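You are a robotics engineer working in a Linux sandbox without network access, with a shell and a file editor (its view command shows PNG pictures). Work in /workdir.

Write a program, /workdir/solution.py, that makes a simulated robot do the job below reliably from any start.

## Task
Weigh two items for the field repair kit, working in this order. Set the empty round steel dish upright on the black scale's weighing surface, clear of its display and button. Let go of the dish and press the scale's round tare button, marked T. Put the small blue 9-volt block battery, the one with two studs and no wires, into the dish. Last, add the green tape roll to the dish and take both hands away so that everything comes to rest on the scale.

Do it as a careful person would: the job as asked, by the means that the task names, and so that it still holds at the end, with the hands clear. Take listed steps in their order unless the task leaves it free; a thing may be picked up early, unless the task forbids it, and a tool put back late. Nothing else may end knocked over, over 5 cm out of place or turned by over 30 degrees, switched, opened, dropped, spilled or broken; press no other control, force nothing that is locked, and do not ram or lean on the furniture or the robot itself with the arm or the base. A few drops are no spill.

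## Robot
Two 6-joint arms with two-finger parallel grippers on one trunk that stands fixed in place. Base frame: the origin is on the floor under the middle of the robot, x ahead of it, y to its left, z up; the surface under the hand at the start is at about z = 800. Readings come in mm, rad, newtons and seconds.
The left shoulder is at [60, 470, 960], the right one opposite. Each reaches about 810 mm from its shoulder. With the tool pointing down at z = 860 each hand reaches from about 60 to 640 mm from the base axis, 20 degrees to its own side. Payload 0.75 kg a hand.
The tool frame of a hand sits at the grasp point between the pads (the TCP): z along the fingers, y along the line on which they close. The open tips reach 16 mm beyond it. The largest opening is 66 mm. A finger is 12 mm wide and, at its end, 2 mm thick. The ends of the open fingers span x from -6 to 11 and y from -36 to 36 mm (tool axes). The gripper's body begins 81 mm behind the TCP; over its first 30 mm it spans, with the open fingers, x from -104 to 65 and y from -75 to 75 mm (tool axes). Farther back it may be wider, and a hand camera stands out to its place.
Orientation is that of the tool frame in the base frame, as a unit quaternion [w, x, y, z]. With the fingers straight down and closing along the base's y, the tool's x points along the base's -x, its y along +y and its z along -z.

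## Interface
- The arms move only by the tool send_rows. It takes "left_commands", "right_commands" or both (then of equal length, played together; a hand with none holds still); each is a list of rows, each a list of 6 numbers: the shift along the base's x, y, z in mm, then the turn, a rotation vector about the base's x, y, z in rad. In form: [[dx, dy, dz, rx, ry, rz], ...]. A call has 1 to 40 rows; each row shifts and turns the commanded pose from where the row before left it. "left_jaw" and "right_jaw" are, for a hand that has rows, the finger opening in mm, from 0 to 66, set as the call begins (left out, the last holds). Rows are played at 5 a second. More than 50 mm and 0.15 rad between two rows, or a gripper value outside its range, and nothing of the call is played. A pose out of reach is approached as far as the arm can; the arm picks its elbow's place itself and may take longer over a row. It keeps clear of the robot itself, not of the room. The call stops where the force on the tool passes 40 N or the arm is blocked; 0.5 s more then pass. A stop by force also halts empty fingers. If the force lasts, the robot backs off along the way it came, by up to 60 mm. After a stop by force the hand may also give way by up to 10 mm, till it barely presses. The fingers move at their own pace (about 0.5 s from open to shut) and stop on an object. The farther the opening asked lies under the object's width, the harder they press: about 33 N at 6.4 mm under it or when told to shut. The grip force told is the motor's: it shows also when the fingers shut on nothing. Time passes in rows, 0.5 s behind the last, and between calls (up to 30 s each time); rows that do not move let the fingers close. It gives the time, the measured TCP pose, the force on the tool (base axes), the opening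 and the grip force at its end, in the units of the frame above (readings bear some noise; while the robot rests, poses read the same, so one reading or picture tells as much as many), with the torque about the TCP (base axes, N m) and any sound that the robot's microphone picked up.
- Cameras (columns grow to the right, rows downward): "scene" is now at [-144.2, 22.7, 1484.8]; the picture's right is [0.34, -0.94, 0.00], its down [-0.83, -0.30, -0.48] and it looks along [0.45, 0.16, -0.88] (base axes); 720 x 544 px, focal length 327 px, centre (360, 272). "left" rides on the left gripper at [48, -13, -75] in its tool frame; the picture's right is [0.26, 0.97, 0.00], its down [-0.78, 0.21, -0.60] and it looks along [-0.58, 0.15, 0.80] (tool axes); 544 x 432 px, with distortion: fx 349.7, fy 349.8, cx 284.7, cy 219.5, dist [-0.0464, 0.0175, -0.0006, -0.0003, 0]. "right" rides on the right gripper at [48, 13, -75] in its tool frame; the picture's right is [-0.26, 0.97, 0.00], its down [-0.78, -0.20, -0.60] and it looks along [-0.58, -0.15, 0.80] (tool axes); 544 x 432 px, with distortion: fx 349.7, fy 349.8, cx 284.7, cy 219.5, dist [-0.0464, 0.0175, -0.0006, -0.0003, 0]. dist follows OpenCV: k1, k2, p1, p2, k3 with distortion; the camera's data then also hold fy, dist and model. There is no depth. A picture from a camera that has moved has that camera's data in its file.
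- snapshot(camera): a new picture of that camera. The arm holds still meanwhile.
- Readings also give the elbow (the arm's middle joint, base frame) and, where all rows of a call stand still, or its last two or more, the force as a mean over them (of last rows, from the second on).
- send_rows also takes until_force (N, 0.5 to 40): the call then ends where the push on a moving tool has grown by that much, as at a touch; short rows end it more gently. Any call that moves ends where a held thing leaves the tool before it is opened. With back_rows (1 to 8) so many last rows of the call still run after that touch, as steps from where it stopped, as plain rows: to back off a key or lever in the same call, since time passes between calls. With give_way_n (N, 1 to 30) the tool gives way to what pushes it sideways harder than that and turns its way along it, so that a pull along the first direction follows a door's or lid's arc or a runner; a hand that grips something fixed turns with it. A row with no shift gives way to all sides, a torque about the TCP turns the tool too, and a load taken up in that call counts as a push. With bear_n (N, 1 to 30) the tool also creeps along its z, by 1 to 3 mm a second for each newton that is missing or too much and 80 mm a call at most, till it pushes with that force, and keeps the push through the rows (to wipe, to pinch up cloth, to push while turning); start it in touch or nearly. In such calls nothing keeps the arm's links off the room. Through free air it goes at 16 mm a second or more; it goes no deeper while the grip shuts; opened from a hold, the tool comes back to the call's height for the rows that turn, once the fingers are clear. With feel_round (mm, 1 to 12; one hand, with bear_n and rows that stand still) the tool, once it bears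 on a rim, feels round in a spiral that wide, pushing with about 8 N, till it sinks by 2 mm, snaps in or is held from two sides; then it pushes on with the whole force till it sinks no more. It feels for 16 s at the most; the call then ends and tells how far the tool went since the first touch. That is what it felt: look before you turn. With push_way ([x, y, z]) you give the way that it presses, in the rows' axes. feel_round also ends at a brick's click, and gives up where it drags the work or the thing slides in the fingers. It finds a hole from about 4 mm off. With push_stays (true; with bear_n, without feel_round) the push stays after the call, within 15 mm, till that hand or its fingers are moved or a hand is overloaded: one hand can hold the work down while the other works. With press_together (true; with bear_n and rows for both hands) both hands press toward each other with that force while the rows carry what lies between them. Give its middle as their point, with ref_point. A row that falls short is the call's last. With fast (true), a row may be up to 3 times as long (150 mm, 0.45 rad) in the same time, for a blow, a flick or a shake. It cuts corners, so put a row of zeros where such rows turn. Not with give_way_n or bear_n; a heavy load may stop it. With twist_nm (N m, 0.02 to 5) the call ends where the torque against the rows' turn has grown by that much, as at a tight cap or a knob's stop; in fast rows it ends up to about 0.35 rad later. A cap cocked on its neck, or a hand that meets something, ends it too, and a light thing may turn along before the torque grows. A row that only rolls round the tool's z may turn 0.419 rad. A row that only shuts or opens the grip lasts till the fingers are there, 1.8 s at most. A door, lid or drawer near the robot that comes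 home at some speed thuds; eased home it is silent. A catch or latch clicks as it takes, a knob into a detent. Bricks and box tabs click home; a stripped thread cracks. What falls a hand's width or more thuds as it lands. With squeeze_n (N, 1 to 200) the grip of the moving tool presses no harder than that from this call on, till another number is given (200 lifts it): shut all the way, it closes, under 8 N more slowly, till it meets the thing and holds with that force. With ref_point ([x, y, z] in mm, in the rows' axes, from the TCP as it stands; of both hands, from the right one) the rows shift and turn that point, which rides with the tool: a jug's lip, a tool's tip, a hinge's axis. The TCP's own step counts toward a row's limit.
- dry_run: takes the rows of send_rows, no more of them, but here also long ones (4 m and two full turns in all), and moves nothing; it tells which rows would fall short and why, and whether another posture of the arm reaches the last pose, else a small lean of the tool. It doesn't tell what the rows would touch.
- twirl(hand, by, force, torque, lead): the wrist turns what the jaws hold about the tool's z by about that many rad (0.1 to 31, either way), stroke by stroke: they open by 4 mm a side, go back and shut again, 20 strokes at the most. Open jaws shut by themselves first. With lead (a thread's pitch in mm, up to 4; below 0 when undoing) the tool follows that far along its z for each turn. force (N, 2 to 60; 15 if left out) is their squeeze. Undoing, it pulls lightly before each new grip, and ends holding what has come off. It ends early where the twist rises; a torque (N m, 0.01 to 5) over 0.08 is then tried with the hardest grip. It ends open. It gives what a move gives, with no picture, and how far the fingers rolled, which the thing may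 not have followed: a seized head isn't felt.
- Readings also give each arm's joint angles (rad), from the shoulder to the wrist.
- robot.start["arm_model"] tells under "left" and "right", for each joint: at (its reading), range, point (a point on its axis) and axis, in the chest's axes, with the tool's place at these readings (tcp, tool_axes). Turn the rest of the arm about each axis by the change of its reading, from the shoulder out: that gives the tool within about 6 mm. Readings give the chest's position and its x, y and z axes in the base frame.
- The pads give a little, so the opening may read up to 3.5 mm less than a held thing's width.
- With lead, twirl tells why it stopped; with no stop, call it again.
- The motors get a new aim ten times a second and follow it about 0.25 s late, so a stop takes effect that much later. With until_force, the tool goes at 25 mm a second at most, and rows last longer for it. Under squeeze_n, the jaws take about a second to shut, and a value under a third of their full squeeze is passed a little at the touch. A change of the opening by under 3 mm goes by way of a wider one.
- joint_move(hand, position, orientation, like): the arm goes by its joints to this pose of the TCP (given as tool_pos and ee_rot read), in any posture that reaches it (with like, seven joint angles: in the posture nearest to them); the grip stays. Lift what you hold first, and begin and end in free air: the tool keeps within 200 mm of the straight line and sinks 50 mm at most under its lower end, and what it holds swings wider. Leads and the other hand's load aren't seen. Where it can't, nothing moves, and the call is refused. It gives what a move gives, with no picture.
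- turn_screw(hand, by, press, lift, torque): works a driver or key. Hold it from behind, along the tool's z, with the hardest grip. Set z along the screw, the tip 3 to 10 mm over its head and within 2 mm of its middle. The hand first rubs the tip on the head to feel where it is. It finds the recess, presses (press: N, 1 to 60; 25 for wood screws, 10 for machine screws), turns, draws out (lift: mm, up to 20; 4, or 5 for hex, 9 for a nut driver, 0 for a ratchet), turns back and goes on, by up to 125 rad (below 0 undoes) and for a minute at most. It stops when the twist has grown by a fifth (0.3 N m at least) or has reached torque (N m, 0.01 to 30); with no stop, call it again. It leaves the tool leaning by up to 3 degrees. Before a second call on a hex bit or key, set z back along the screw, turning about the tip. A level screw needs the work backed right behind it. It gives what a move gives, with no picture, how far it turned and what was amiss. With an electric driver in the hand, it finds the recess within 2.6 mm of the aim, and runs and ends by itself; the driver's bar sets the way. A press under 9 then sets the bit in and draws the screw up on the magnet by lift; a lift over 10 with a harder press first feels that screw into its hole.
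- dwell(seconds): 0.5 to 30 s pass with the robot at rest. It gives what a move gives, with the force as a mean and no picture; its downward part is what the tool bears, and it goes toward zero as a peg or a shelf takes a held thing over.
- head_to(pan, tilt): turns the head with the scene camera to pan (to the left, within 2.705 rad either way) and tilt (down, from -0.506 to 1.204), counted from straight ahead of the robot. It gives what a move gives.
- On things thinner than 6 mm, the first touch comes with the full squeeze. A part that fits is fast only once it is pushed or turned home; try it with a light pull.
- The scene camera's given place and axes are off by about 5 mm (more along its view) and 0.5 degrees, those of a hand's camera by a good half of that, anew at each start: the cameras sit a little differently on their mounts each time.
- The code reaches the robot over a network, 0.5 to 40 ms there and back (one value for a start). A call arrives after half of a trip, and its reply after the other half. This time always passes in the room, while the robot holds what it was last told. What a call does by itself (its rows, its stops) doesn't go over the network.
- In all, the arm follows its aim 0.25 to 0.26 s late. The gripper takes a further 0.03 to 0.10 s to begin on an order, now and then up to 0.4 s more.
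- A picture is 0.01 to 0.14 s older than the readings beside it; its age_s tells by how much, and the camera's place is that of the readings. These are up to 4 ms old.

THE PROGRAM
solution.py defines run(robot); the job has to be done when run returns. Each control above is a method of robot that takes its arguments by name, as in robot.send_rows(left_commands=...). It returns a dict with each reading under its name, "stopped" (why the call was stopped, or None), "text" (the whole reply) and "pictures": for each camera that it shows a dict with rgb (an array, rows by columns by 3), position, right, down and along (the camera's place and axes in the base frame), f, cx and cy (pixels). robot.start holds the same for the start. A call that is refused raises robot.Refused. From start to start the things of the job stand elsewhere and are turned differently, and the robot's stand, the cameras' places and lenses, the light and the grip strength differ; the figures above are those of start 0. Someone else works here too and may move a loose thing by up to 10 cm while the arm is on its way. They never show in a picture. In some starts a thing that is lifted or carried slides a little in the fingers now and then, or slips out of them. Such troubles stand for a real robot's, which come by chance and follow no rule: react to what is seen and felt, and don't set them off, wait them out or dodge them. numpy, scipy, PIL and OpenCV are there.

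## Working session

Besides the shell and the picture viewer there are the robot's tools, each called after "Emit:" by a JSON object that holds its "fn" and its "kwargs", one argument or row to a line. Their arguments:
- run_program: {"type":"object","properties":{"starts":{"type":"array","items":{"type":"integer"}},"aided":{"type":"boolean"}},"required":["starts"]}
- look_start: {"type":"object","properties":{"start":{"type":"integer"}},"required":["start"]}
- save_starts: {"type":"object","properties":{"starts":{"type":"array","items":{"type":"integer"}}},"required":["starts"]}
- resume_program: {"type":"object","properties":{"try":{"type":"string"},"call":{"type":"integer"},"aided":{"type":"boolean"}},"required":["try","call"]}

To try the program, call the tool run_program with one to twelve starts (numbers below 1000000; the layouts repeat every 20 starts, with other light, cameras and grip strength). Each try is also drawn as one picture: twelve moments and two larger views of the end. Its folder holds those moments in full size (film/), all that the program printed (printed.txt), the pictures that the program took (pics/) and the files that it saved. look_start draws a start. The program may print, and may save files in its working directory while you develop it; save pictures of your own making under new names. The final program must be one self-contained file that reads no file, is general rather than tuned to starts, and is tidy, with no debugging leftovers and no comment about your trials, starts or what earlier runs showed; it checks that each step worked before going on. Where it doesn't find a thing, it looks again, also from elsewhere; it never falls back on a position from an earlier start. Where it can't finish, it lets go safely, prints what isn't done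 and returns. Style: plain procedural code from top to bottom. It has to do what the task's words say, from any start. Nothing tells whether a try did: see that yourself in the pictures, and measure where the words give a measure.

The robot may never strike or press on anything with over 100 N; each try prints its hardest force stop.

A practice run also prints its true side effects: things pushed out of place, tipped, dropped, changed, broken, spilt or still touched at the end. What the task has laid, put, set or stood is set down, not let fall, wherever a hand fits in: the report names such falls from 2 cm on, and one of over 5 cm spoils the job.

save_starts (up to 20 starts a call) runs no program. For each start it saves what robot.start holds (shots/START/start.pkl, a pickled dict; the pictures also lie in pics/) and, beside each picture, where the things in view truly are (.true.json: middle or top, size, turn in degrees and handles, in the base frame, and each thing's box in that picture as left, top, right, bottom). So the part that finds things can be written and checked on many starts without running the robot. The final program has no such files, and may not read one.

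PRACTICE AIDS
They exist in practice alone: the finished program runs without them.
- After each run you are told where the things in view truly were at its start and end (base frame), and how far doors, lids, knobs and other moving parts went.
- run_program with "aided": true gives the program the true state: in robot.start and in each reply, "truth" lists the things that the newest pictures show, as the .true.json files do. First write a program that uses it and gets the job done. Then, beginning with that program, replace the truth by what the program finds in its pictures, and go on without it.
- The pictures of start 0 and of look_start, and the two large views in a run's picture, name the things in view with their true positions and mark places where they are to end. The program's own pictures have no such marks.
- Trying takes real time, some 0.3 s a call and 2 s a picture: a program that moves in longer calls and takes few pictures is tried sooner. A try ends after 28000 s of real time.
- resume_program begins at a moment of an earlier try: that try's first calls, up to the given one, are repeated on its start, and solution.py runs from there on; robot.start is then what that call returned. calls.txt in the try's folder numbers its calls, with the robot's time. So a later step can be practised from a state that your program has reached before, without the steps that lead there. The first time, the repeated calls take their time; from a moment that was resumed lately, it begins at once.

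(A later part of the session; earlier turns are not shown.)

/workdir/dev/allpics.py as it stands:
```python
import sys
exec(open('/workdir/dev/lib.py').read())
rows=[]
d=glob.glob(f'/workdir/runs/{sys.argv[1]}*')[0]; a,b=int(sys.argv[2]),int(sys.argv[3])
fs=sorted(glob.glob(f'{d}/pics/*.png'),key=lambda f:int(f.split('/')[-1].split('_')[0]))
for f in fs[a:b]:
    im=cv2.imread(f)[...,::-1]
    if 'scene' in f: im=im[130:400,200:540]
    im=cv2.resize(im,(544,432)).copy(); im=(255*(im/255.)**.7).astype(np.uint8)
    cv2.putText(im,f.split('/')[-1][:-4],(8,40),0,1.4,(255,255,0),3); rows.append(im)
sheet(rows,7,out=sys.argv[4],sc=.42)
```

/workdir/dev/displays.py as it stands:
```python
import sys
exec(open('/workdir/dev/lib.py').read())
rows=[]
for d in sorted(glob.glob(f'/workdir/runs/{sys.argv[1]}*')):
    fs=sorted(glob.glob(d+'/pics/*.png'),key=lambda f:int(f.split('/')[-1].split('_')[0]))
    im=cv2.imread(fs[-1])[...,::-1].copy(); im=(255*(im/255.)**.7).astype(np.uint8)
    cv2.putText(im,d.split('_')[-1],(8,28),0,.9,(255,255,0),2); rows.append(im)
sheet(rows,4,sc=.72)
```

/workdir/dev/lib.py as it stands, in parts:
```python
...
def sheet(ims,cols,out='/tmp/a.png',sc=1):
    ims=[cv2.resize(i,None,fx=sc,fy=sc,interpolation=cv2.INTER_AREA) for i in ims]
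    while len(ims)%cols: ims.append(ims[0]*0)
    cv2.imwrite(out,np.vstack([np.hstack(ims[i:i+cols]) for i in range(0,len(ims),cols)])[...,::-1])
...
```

Emit:
{"fn": "run_program", "kwargs": {
  "starts": [12210,13311,14412,15513,16614,17715,18816,19917,21018,22119]
}}

```text
start 12210: the program ran to its end; ended at 385 s after 255 calls; force stops 0; side effects: none; picture: runs/044_start12210/film.png
truly, at the start (base frame, mm): parts dish middle [333.0, 110.0, 821.0], turned -22.0 degrees; parts scale pan top [398.0, -100.0, 818.0], turned -90.0 degrees; parts scale tare button middle [294.0, -155.0, 819.0], slid to -0.0 (shut 0.0, open 2.0); block battery middle [352.0, 301.0, 824.0], turned 126.0 degrees; insulating tape middle [346.0, 380.0, 809.0], turned -153.0 degrees; parts scale middle [380.0, -100.0, 809.0], turned -90.0 degrees; red battery plug middle [658.0, -9.0, 846.0], turned 162.0 degrees; black sleeved pack cable middle [654.0, 87.0, 834.0]; purple battery pack middle [669.0, 54.0, 843.0], turned -88.0 degrees; black pack lead middle [674.0, 47.0, 851.0]; red pack lead middle [675.0, 47.0, 852.0]; LED strip offcut middle [644.0, 88.0, 804.0]; red balance lead middle [671.0, 100.0, 845.0]; axle carrier middle [676.0, 57.0, 823.0], turned -89.0 degrees; clear balance plug middle [666.0, 126.0, 848.0], turned -151.0 degrees
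truly, at the end (base frame, mm): parts dish middle [400.0, -96.0, 839.0], turned -94.0 degrees; parts scale pan top [398.0, -100.0, 818.0], turned -90.0 degrees; parts scale tare button middle [294.0, -155.0, 819.0], slid to -0.0 (shut 0.0, open 2.0); block battery middle [417.0, -63.0, 856.0], turned 151.0 degrees; insulating tape middle [401.0, -114.0, 841.0], turned 105.0 degrees; bare spare frame middle [585.0, -554.0, 801.0], turned -70.0 degrees; bare spare frame middle [584.0, -680.0, 801.0], turned -20.0 degrees; flux brush middle [580.0, 650.0, 805.0], turned -10.0 degrees; purple pasted board middle [565.0, 765.0, 806.0], turned -98.0 degrees
truly, parts that move: parts scale tare button slides from 0 (shut) to 2 (open) mm: -0 at the start, -0 to 2 on the way, -0 at the end
Trying again, as the battery is not where it was.

start 13311: the program ran to its end; ended at 305 s after 199 calls; force stops 0; side effects: none; picture: runs/044_start13311/film.png
truly, at the start (base frame, mm): parts dish middle [334.0, 128.0, 821.0], turned -78.0 degrees; parts scale pan top [398.0, -100.0, 818.0], turned -90.0 degrees; parts scale tare button middle [294.0, -155.0, 819.0], slid to -0.0 (shut 0.0, open 2.0); block battery middle [361.0, 296.0, 824.0], turned 140.0 degrees; insulating tape middle [465.0, 388.0, 809.0], turned 101.0 degrees; parts scale middle [380.0, -100.0, 809.0], turned -90.0 degrees; red battery plug middle [658.0, -9.0, 846.0], turned 162.0 degrees; black sleeved pack cable middle [654.0, 87.0, 834.0]; purple battery pack middle [669.0, 54.0, 843.0], turned -88.0 degrees; clear balance plug middle [666.0, 126.0, 848.0], turned -151.0 degrees; black pack lead middle [674.0, 47.0, 851.0]; red pack lead middle [675.0, 47.0, 852.0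]; LED strip offcut middle [644.0, 88.0, 804.0]; red balance lead middle [671.0, 100.0, 845.0]; axle carrier middle [676.0, 57.0, 823.0], turned -89.0 degrees; sleeved voltage regulator middle [695.0, 55.0, 840.0], turned -90.0 degrees
truly, at the end (base frame, mm): parts dish middle [399.0, -94.0, 839.0], turned -148.0 degrees; parts scale pan top [398.0, -100.0, 818.0], turned -90.0 degrees; parts scale tare button middle [294.0, -155.0, 819.0], slid to -0.0 (shut 0.0, open 2.0); block battery middle [417.0, -65.0, 856.0], turned 150.0 degrees; insulating tape middle [398.0, -121.0, 841.0], turned -4.0 degrees; bare spare frame middle [585.0, -554.0, 801.0], turned -70.0 degrees; flux brush middle [580.0, 650.0, 805.0], turned -10.0 degrees; bare spare frame middle [584.0, -680.0, 801.0], turned -20.0 degrees; purple pasted board middle [565.0, 765.0, 806.0], turned -98.0 degrees; yellow spare pack middle [670.0, -415.0, 808.0], turned 0.0 degrees; blue heat-proof board middle [575.0, 830.0, 802.0], turned -90.0 degrees
truly, parts that move: parts scale tare button slides from 0 (shut) to 2 (open) mm: -0 at the start, -0 to 2 on the way, -0 at the end

start 14412: the program ran to its end; ended at 315 s after 203 calls; force stops 0; side effects: none; picture: runs/044_start14412/film.png
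truly, at the start (base frame, mm): parts dish middle [336.0, 121.0, 821.0], turned 89.0 degrees; parts scale pan top [398.0, -100.0, 818.0], turned -90.0 degrees; parts scale tare button middle [294.0, -155.0, 819.0], slid to -0.0 (shut 0.0, open 2.0); block battery middle [325.0, 363.0, 824.0], turned 59.0 degrees; insulating tape middle [427.0, 311.0, 809.0], turned 114.0 degrees; parts scale middle [380.0, -100.0, 809.0], turned -90.0 degrees; red battery plug middle [658.0, -9.0, 846.0], turned 162.0 degrees; black pack lead middle [674.0, 47.0, 851.0]; red pack lead middle [675.0, 47.0, 852.0]; purple battery pack middle [669.0, 54.0, 843.0], turned -88.0 degrees; M3 screw middle [565.0, 536.0, 803.0], turned -160.0 degrees; LED strip offcut middle [644.0, 88.0, 804.0]; axle carrier middle [676.0, 57.0, 823.0], turned -89.0 degrees; clear balance plug middle [666.0, 126.0, 848.0], turned -151.0 degrees; sleeved voltage regulator middle [695.0, 55.0, 840.0], turned -90.0 degrees; M3 screw middle [599.0, 559.0, 803.0], turned -50.0 degrees
truly, at the end (base frame, mm): parts dish middle [397.0, -103.0, 839.0], turned 134.0 degrees; parts scale pan top [398.0, -100.0, 818.0], turned -90.0 degrees; parts scale tare button middle [294.0, -155.0, 819.0], slid to -0.0 (shut 0.0, open 2.0); block battery middle [414.0, -70.0, 856.0], turned 61.0 degrees; insulating tape middle [395.0, -124.0, 841.0], turned 21.0 degrees; bare spare frame middle [585.0, -554.0, 801.0], turned -70.0 degrees; bare spare frame middle [584.0, -680.0, 801.0], turned -20.0 degrees; flux brush middle [580.0, 650.0, 805.0], turned -10.0 degrees; purple pasted board middle [565.0, 765.0, 806.0], turned -98.0 degrees
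truly, parts that move: parts scale tare button slides from 0 (shut) to 2 (open) mm: -0 at the start, -0 to 2 on the way, -0 at the end

start 15513: the program ran to its end; ended at 325 s after 227 calls; force stops 0; side effects: none; picture: runs/044_start15513/film.png
truly, at the start (base frame, mm): parts dish middle [302.0, -7.0, 821.0], turned -158.0 degrees; parts scale pan top [398.0, -200.0, 818.0], turned -90.0 degrees; parts scale tare button middle [294.0, -255.0, 819.0], slid to -0.0 (shut 0.0, open 2.0); block battery middle [251.0, 293.0, 824.0], turned 142.0 degrees; insulating tape middle [459.0, 85.0, 809.0], turned -69.0 degrees; parts scale middle [380.0, -200.0, 809.0], turned -90.0 degrees; clear balance plug middle [666.0, 26.0, 848.0], turned -151.0 degrees; black sleeved pack cable middle [654.0, -13.0, 834.0]; red balance lead middle [671.0, 0.0, 845.0]; LED strip offcut middle [644.0, -12.0, 804.0]; purple battery pack middle [669.0, -46.0, 843.0], turned -88.0 degrees; red battery plug middle [658.0, -109.0, 846.0], turned 162.0 degrees; black pack lead middle [674.0, -53.0, 851.0]; red pack lead middle [675.0, -53.0, 852.0]; axle carrier middle [676.0, -43.0, 823.0], turned -89.0 degrees
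truly, at the end (base frame, mm): parts dish middle [402.0, -203.0, 839.0], turned 169.0 degrees; parts scale pan top [398.0, -200.0, 818.0], turned -90.0 degrees; parts scale tare button middle [294.0, -255.0, 819.0], slid to -0.0 (shut 0.0, open 2.0); block battery middle [369.0, -223.0, 856.0], turned 32.0 degrees; insulating tape middle [421.0, -195.0, 841.0], turned -71.0 degrees; bare spare frame middle [585.0, -654.0, 801.0], turned -70.0 degrees; purple pasted board middle [565.0, 665.0, 806.0], turned -98.0 degrees; flux brush middle [580.0, 550.0, 805.0], turned -10.0 degrees; blue heat-proof board middle [575.0, 730.0, 802.0], turned -90.0 degrees; sponge middle [300.0, 900.0, 816.0]; bare spare frame middle [584.0, -780.0, 801.0], turned -20.0 degrees; green power board middle [575.0, 770.0, 809.0], turned -84.0 degrees; yellow spare pack middle [670.0, -515.0, 808.0], turned 0.0 degrees; parts scale middle [380.0, -200.0, 809.0], turned -90.0 degrees; blue spare pack middle [670.0, -445.0, 808.0], turned 0.0 degrees
truly, parts that move: parts scale tare button slides from 0 (shut) to 2 (open) mm: -0 at the start, -0 to 2 on the way, -0 at the end

start 16614: the program ran to its end; ended at 315 s after 198 calls; force stops 0; side effects: none; picture: runs/044_start16614/film.png
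truly, at the start (base frame, mm): parts dish middle [444.0, 98.0, 821.0], turned 92.0 degrees; parts scale pan top [398.0, -100.0, 818.0], turned -90.0 degrees; parts scale tare button middle [294.0, -155.0, 819.0], slid to -0.0 (shut 0.0, open 2.0); block battery middle [267.0, 327.0, 824.0], turned 55.0 degrees; insulating tape middle [372.0, 355.0, 809.0], turned -140.0 degrees; parts scale middle [380.0, -100.0, 809.0], turned -90.0 degrees; red battery plug middle [658.0, -9.0, 846.0], turned 162.0 degrees; black pack lead middle [674.0, 47.0, 851.0]; red pack lead middle [675.0, 47.0, 852.0]; purple battery pack middle [669.0, 54.0, 843.0], turned -88.0 degrees; axle carrier middle [676.0, 57.0, 823.0], turned -89.0 degrees; LED strip offcut middle [644.0, 88.0, 804.0]; sleeved voltage regulator middle [695.0, 55.0, 840.0], turned -90.0 degrees; M3 screw middle [565.0, 536.0, 803.0], turned -160.0 degrees; red power socket middle [720.0, 82.0, 828.0], turned 66.0 degrees; M3 screw middle [599.0, 559.0, 803.0], turned -50.0 degrees
truly, at the end (base frame, mm): parts dish middle [399.0, -100.0, 839.0], turned 19.0 degrees; parts scale pan top [398.0, -100.0, 818.0], turned -90.0 degrees; parts scale tare button middle [294.0, -155.0, 819.0], slid to -0.0 (shut 0.0, open 2.0); block battery middle [420.0, -68.0, 856.0], turned 60.0 degrees; insulating tape middle [400.0, -123.0, 841.0], turned 108.0 degrees; bare spare frame middle [585.0, -554.0, 801.0], turned -70.0 degrees; bare spare frame middle [584.0, -680.0, 801.0], turned -20.0 degrees; flux brush middle [580.0, 650.0, 805.0], turned -10.0 degrees; purple pasted board middle [565.0, 765.0, 806.0], turned -98.0 degrees
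truly, parts that move: parts scale tare button slides from 0 (shut) to 2 (open) mm: -0 at the start, -0 to 2 on the way, -0 at the end

start 17715: the program ran to its end; ended at 283 s after 173 calls; force stops 0; side effects: none; picture: runs/044_start17715/film.png
truly, at the start (base frame, mm): parts dish middle [325.0, 160.0, 821.0], turned -82.0 degrees; parts scale pan top [398.0, -50.0, 818.0], turned -90.0 degrees; parts scale tare button middle [294.0, -105.0, 819.0], slid to -0.0 (shut 0.0, open 2.0); block battery middle [250.0, 434.0, 824.0], turned 53.0 degrees; insulating tape middle [454.0, 431.0, 809.0], turned 180.0 degrees; parts scale middle [380.0, -50.0, 809.0], turned -90.0 degrees; red battery plug middle [658.0, 41.0, 846.0], turned 162.0 degrees; black pack lead middle [674.0, 97.0, 851.0]; purple battery pack middle [669.0, 104.0, 843.0], turned -88.0 degrees; red pack lead middle [675.0, 97.0, 852.0]; black sleeved pack cable middle [654.0, 137.0, 834.0]; clear balance plug middle [666.0, 176.0, 848.0], turned -151.0 degrees; LED strip offcut middle [644.0, 138.0, 804.0]; axle carrier middle [676.0, 107.0, 823.0], turned -89.0 degrees; red balance lead middle [671.0, 150.0, 845.0]
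truly, at the end (base frame, mm): parts dish middle [398.0, -49.0, 839.0], turned -123.0 degrees; parts scale pan top [398.0, -50.0, 818.0], turned -90.0 degrees; parts scale tare button middle [294.0, -105.0, 819.0], slid to -0.0 (shut 0.0, open 2.0); block battery middle [381.0, -23.0, 856.0], turned -61.0 degrees; insulating tape middle [408.0, -69.0, 841.0], turned 117.0 degrees; bare spare frame middle [585.0, -504.0, 801.0], turned -70.0 degrees; bare spare frame middle [584.0, -630.0, 801.0], turned -20.0 degrees; flux brush middle [580.0, 700.0, 805.0], turned -10.0 degrees; purple pasted board middle [565.0, 815.0, 806.0], turned -98.0 degrees
truly, parts that move: parts scale tare button slides from 0 (shut) to 2 (open) mm: -0 at the start, -0 to 2 on the way, -0 at the end

start 18816: the program ran to its end; ended at 338 s after 229 calls; force stops 0; side effects: none; picture: runs/044_start18816/film.png
truly, at the start (base frame, mm): parts dish middle [374.0, 171.0, 821.0], turned 60.0 degrees; parts scale pan top [448.0, -50.0, 818.0], turned -90.0 degrees; parts scale tare button middle [344.0, -105.0, 819.0], slid to -0.0 (shut 0.0, open 2.0); block battery middle [313.0, 392.0, 824.0], turned 42.0 degrees; insulating tape middle [537.0, 262.0, 809.0], turned 14.0 degrees; parts scale middle [430.0, -50.0, 809.0], turned -90.0 degrees
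truly, at the end (base frame, mm): parts dish middle [454.0, -46.0, 839.0], turned -9.0 degrees; parts scale pan top [448.0, -50.0, 818.0], turned -90.0 degrees; parts scale tare button middle [344.0, -105.0, 819.0], slid to -0.0 (shut 0.0, open 2.0); block battery middle [437.0, -13.0, 856.0], turned -59.0 degrees; insulating tape middle [456.0, -69.0, 841.0], turned -1.0 degrees; bare spare frame middle [635.0, -504.0, 801.0], turned -70.0 degrees; bare spare frame middle [634.0, -630.0, 801.0], turned -20.0 degrees; flux brush middle [630.0, 700.0, 805.0], turned -10.0 degrees
truly, parts that move: parts scale tare button slides from 0 (shut) to 2 (open) mm: -0 at the start, -0 to 2 on the way, -0 at the end

start 19917: the program ran to its end; ended at 270 s after 183 calls; force stops 0; side effects: none; picture: runs/044_start19917/film.png
truly, at the start (base frame, mm): parts dish middle [299.0, 193.0, 821.0], turned -80.0 degrees; parts scale pan top [398.0, -50.0, 818.0], turned -90.0 degrees; parts scale tare button middle [294.0, -105.0, 819.0], slid to -0.0 (shut 0.0, open 2.0); block battery middle [418.0, 302.0, 824.0], turned 31.0 degrees; insulating tape middle [399.0, 424.0, 809.0], turned -160.0 degrees; parts scale middle [380.0, -50.0, 809.0], turned -90.0 degrees; M3 screw middle [565.0, 586.0, 803.0], turned -160.0 degrees; red battery plug middle [658.0, 41.0, 846.0], turned 162.0 degrees; M3 screw middle [599.0, 609.0, 803.0], turned -50.0 degrees; black shrink sleeve middle [645.0, 580.0, 802.0], turned 10.0 degrees; black pack lead middle [674.0, 97.0, 851.0]; purple battery pack middle [669.0, 104.0, 843.0], turned -88.0 degrees; red pack lead middle [675.0, 97.0, 852.0]; black sleeved pack cable middle [654.0, 137.0, 834.0];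 LED strip offcut middle [644.0, 138.0, 804.0]; axle carrier middle [676.0, 107.0, 823.0], turned -89.0 degrees
truly, at the end (base frame, mm): parts dish middle [400.0, -48.0, 839.0], turned -118.0 degrees; parts scale pan top [398.0, -50.0, 818.0], turned -90.0 degrees; parts scale tare button middle [294.0, -105.0, 819.0], slid to -0.0 (shut 0.0, open 2.0); block battery middle [383.0, -15.0, 856.0], turned -58.0 degrees; insulating tape middle [422.0, -59.0, 841.0], turned 145.0 degrees; bare spare frame middle [585.0, -504.0, 801.0], turned -70.0 degrees; bare spare frame middle [584.0, -630.0, 801.0], turned -20.0 degrees; flux brush middle [580.0, 700.0, 805.0], turned -10.0 degrees; purple pasted board middle [565.0, 815.0, 806.0], turned -98.0 degrees
truly, parts that move: parts scale tare button slides from 0 (shut) to 2 (open) mm: -0 at the start, -0 to 2 on the way, -0 at the end

start 21018: the program ran to its end; ended at 304 s after 205 calls; force stops 0; side effects: none; picture: runs/044_start21018/film.png
truly, at the start (base frame, mm): parts dish middle [369.0, 54.0, 821.0], turned -83.0 degrees; parts scale pan top [398.0, -150.0, 818.0], turned -90.0 degrees; parts scale tare button middle [294.0, -205.0, 819.0], slid to -0.0 (shut 0.0, open 2.0); block battery middle [301.0, 345.0, 824.0], turned -171.0 degrees; insulating tape middle [312.0, 200.0, 809.0], turned 177.0 degrees; parts scale middle [380.0, -150.0, 809.0], turned -90.0 degrees; red battery plug middle [658.0, -59.0, 846.0], turned 162.0 degrees; black pack lead middle [674.0, -3.0, 851.0]; red pack lead middle [675.0, -3.0, 852.0]; purple battery pack middle [669.0, 4.0, 843.0], turned -88.0 degrees; black sleeved pack cable middle [654.0, 37.0, 834.0]; LED strip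 offcut middle [644.0, 38.0, 804.0]; axle carrier middle [676.0, 7.0, 823.0], turned -89.0 degrees; red balance lead middle [671.0, 50.0, 845.0]; sleeved voltage regulator middle [695.0, 5.0, 840.0], turned -90.0 degrees; red power socket middle [720.0, 32.0, 828.0], turned 66.0 degrees
truly, at the end (base frame, mm): parts dish middle [400.0, -147.0, 839.0], turned -121.0 degrees; parts scale pan top [398.0, -150.0, 818.0], turned -90.0 degrees; parts scale tare button middle [294.0, -205.0, 819.0], slid to -0.0 (shut 0.0, open 2.0); block battery middle [363.0, -166.0, 856.0], turned 32.0 degrees; insulating tape middle [417.0, -134.0, 841.0], turned 178.0 degrees; bare spare frame middle [585.0, -604.0, 801.0], turned -70.0 degrees; flux brush middle [580.0, 600.0, 805.0], turned -10.0 degrees; purple pasted board middle [565.0, 715.0, 806.0], turned -98.0 degrees; bare spare frame middle [584.0, -730.0, 801.0], turned -20.0 degrees; blue heat-proof board middle [575.0, 780.0, 802.0], turned -90.0 degrees; yellow spare pack middle [670.0, -465.0, 808.0], turned 0.0 degrees
truly, parts that move: parts scale tare button slides from 0 (shut) to 2 (open) mm: -0 at the start, -0 to 2 on the way, -0 at the end

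start 22119: the program ran to its end; ended at 394 s after 269 calls; force stops 0; side effects: none; picture: runs/044_start22119/film.png
truly, at the start (base frame, mm): parts dish middle [494.0, 98.0, 821.0], turned -100.0 degrees; parts scale pan top [448.0, -100.0, 818.0], turned -90.0 degrees; parts scale tare button middle [344.0, -155.0, 819.0], slid to -0.0 (shut 0.0, open 2.0); block battery middle [361.0, 158.0, 824.0], turned 60.0 degrees; insulating tape middle [425.0, 251.0, 809.0], turned 131.0 degrees; parts scale middle [430.0, -100.0, 809.0], turned -90.0 degrees; red battery plug middle [708.0, -9.0, 846.0], turned 162.0 degrees
truly, at the end (base frame, mm): parts dish middle [447.0, -101.0, 839.0], turned -61.0 degrees; parts scale pan top [448.0, -100.0, 818.0], turned -90.0 degrees; parts scale tare button middle [344.0, -155.0, 819.0], slid to -0.0 (shut 0.0, open 2.0); block battery middle [461.0, -68.0, 856.0], turned 60.0 degrees; insulating tape middle [445.0, -120.0, 841.0], turned 51.0 degrees; bare spare frame middle [635.0, -554.0, 801.0], turned -70.0 degrees; flux brush middle [629.0, 650.0, 805.0], turned -10.0 degrees; bare spare frame middle [634.0, -680.0, 801.0], turned -20.0 degrees
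truly, parts that move: parts scale tare button slides from 0 (shut) to 2 (open) mm: -0 at the start, -0 to 2 on the way, -0 at the end
Trying again, as the tape is not where it was.
```

```bash
cd /workdir && cp solution.py dev/old/solution_043.py && python3 dev/displays.py 043; python3 dev/allpics.py 043_start7806 34 69 /tmp/b.png
```

```text
(no output)
```

View /tmp/a.png

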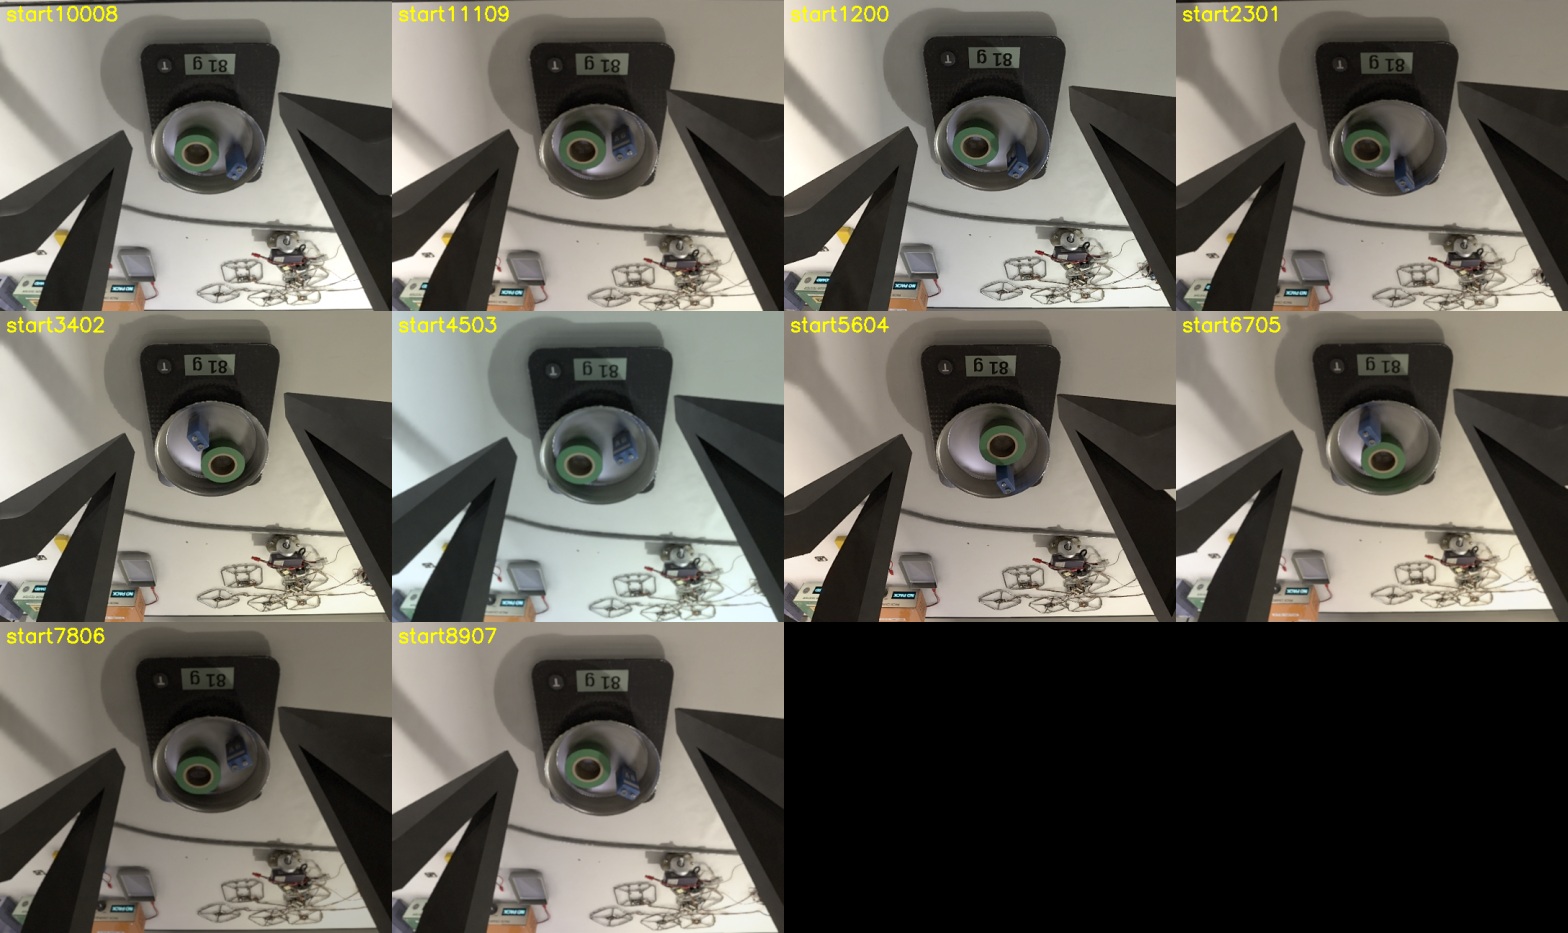

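View /tmp/b.png

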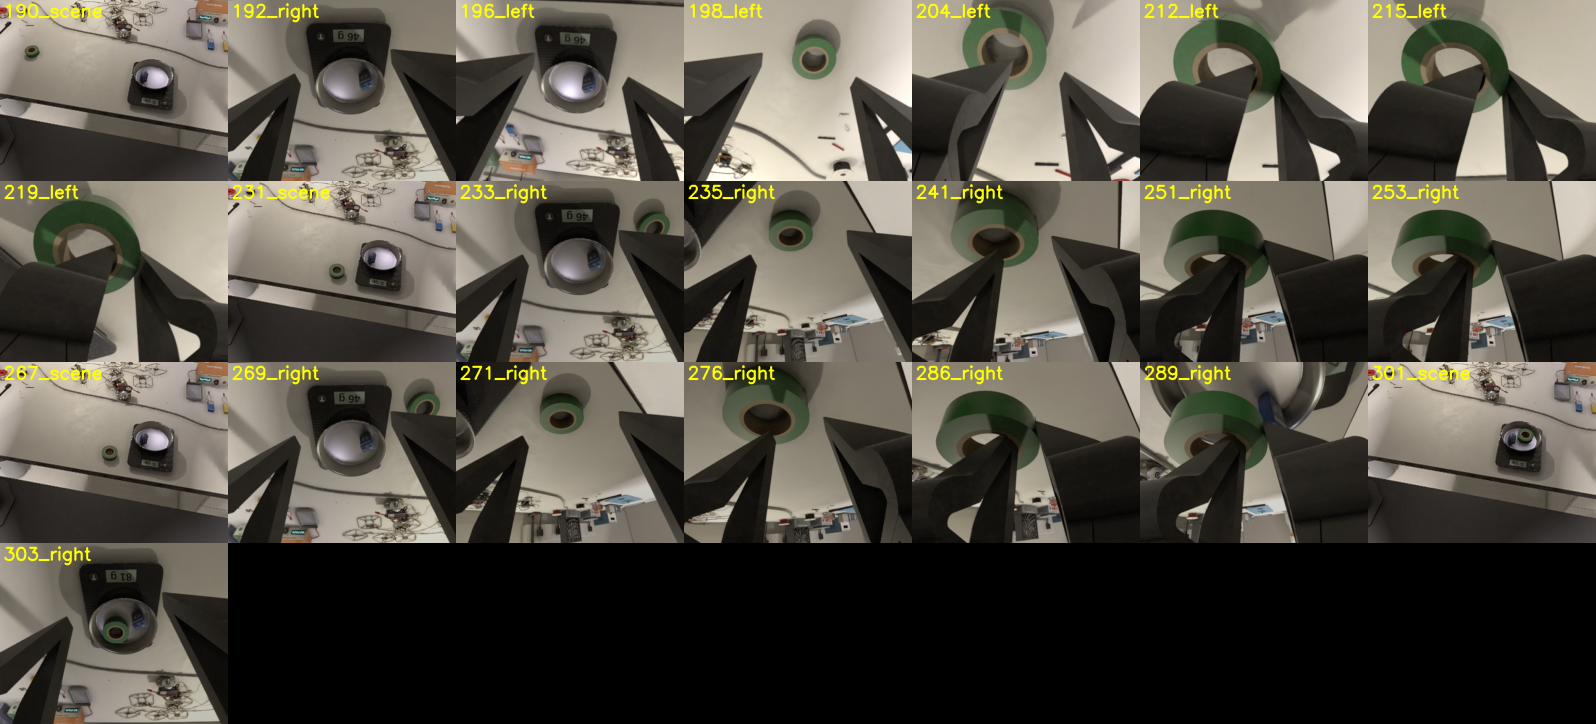

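```bash
cd /workdir && python3 dev/displays.py 044; cat > dev/moves.py <<'E'
exec(open('/workdir/dev/lib.py').read())
rows=[]
for run in sys.argv[1:]:
    fs=sorted((f for f in glob.glob(f'runs/{run}/pics/*_scene.png') if '/000_' not in f),key=lambda f:int(f.split('/')[-1].split('_')[0]))
    ims=[]
    for f in fs[:10]:
        im=cv2.resize(cv2.imread(f)[170:370,170:540,::-1],(370,200)).copy(); im=(255*(im/255.)**.7).astype(np.uint8)
        cv2.putText(im,run[9:]+' '+f.split('/')[-1][:3],(8,28),0,1,(255,255,0),2); ims.append(im)
    rows+=ims+[ims[0]*0]*(10-len(ims))
sheet(rows,5,out='/tmp/b.png',sc=.72)
E
python3 dev/moves.py 043_start2301 043_start4503 043_start7806 043_start8907 044_start12210 044_start22119; cmp solution.py runs/044_start22119/solution.py && echo same
```

```text
same
```

View /tmp/a.png

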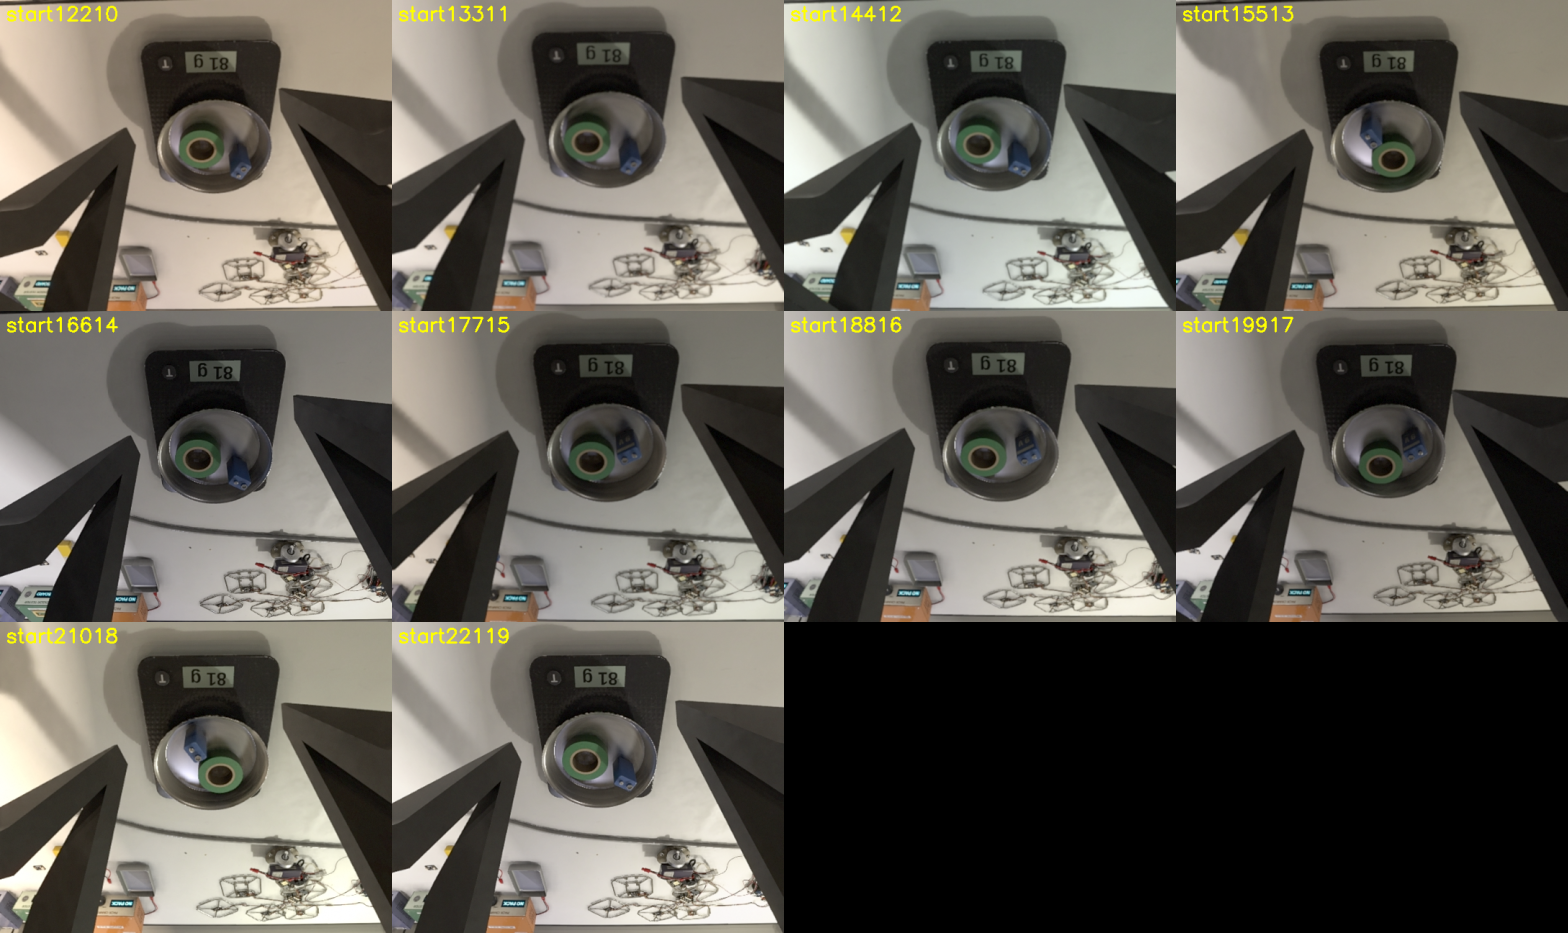

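View /tmp/b.png

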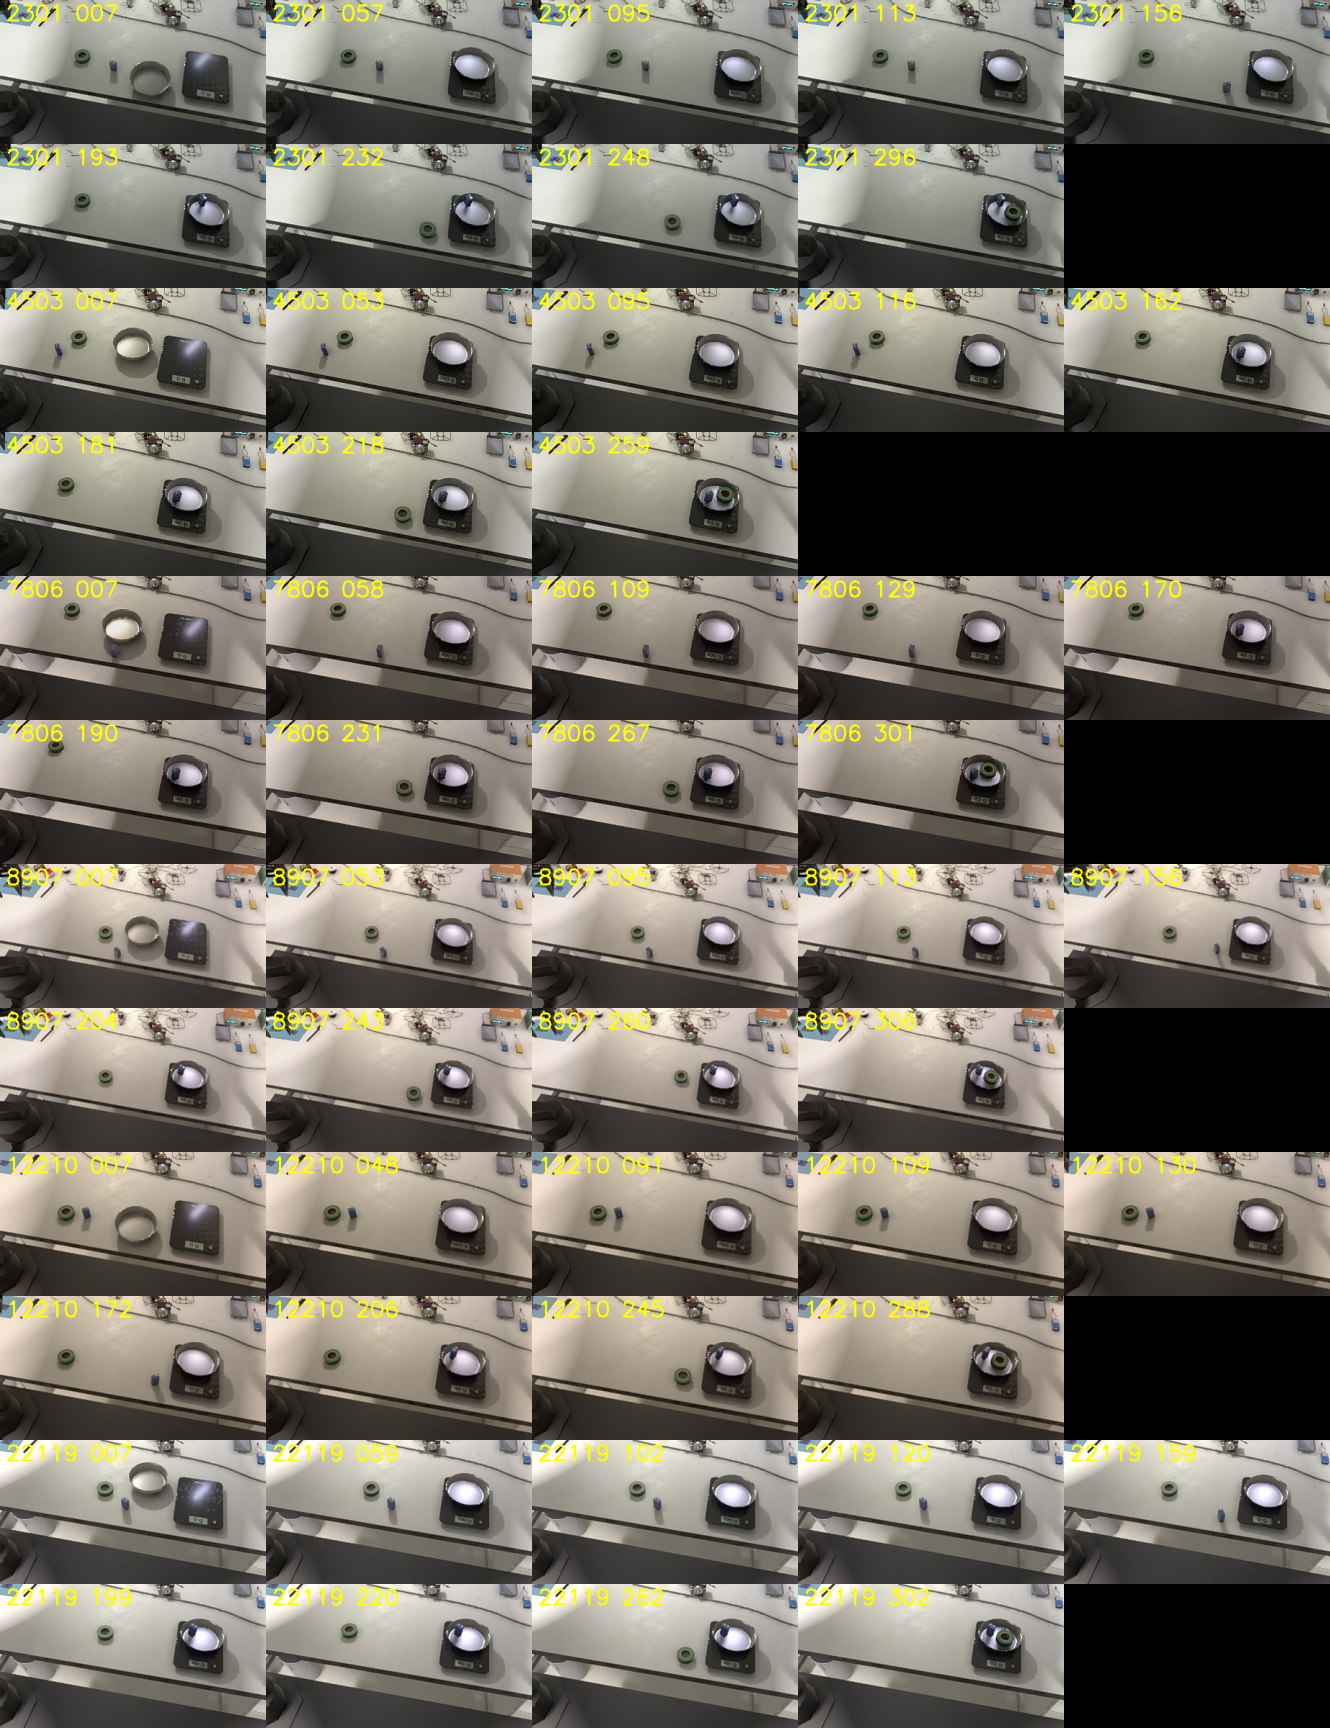

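View /workdir/runs/044_start22119/film.png

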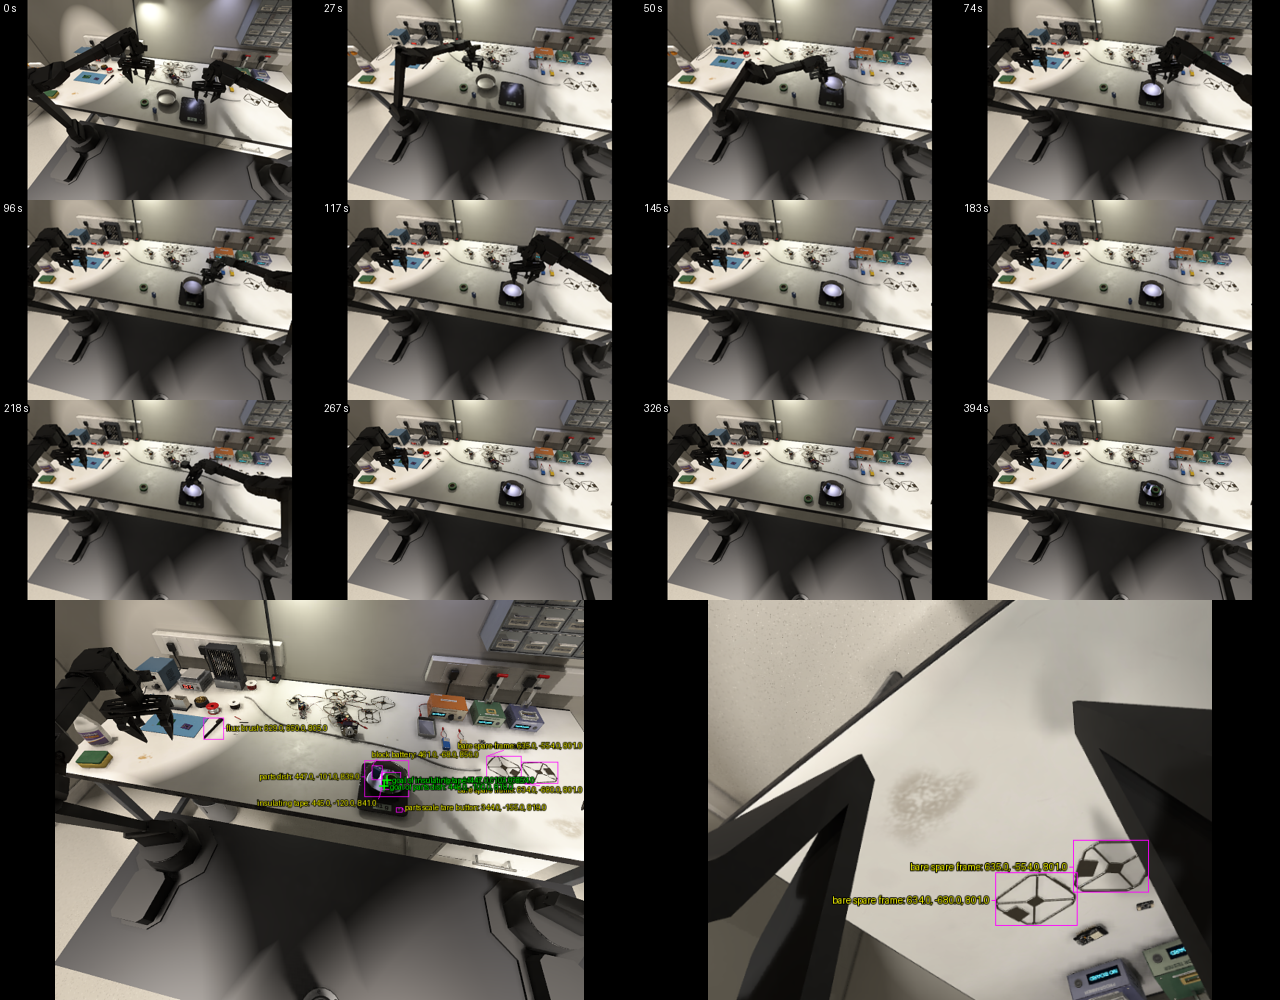

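```bash
cd /workdir && ls runs/044_start12210/pics | grep png | sed -n 20,40p | tr '\n' ' '; python3 - <<'E'
exec(open('/workdir/dev/lib.py').read())
fs=[f for f in sorted(glob.glob('runs/044_start12210/pics/*left.png')) if 109<int(f.split('/')[-1][:3])<160]
ims=[]
for f in fs:
    im=cv2.imread(f)[...,::-1].copy(); cv2.putText(im,f.split('/')[-1][:-4],(8,30),0,1,(255,255,0),2); ims.append(im)
sheet(ims,3,out='/tmp/b.png',sc=.8)
E
```

```text
097_right.png 109_scene.png 111_right.png 115_left.png 118_left.png 123_left.png 130_scene.png 132_right.png 136_left.png 138_left.png 143_left.png 145_left.png 153_left.png 156_left.png 158_left.png 172_scene.png 174_right.png 176_right.png 182_right.png 190_right.png 194_right.png 
```

View /tmp/b.png

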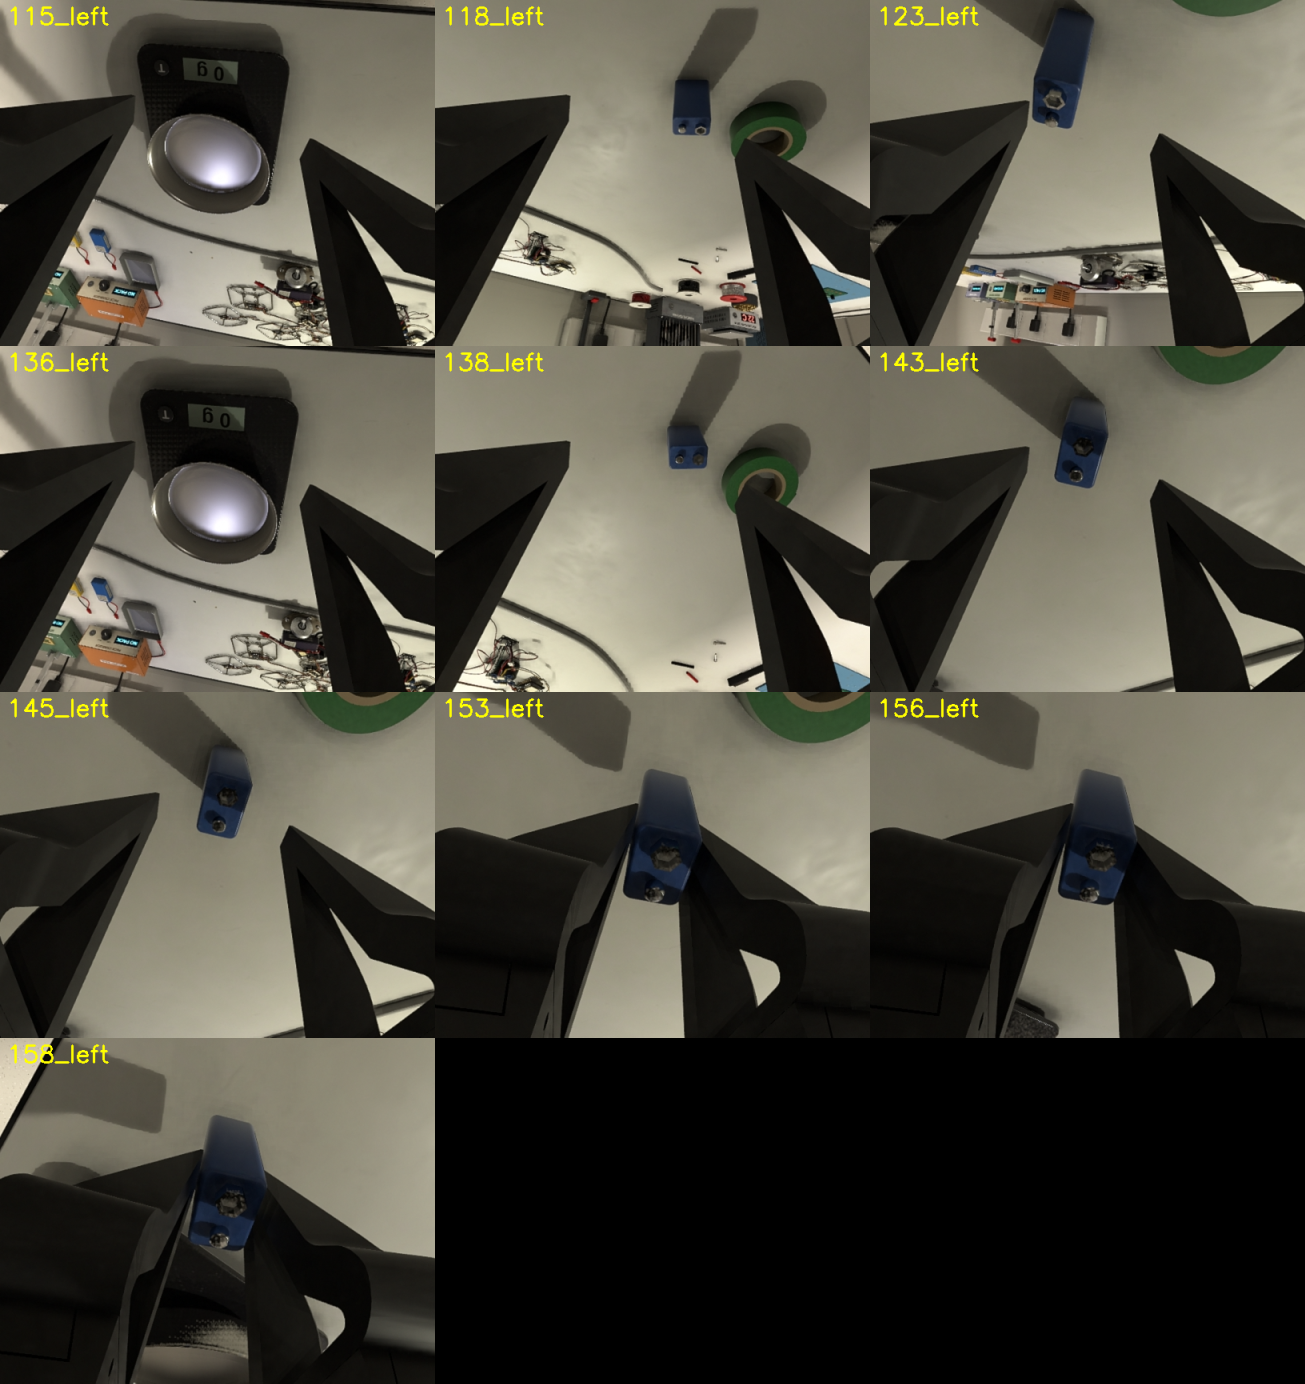

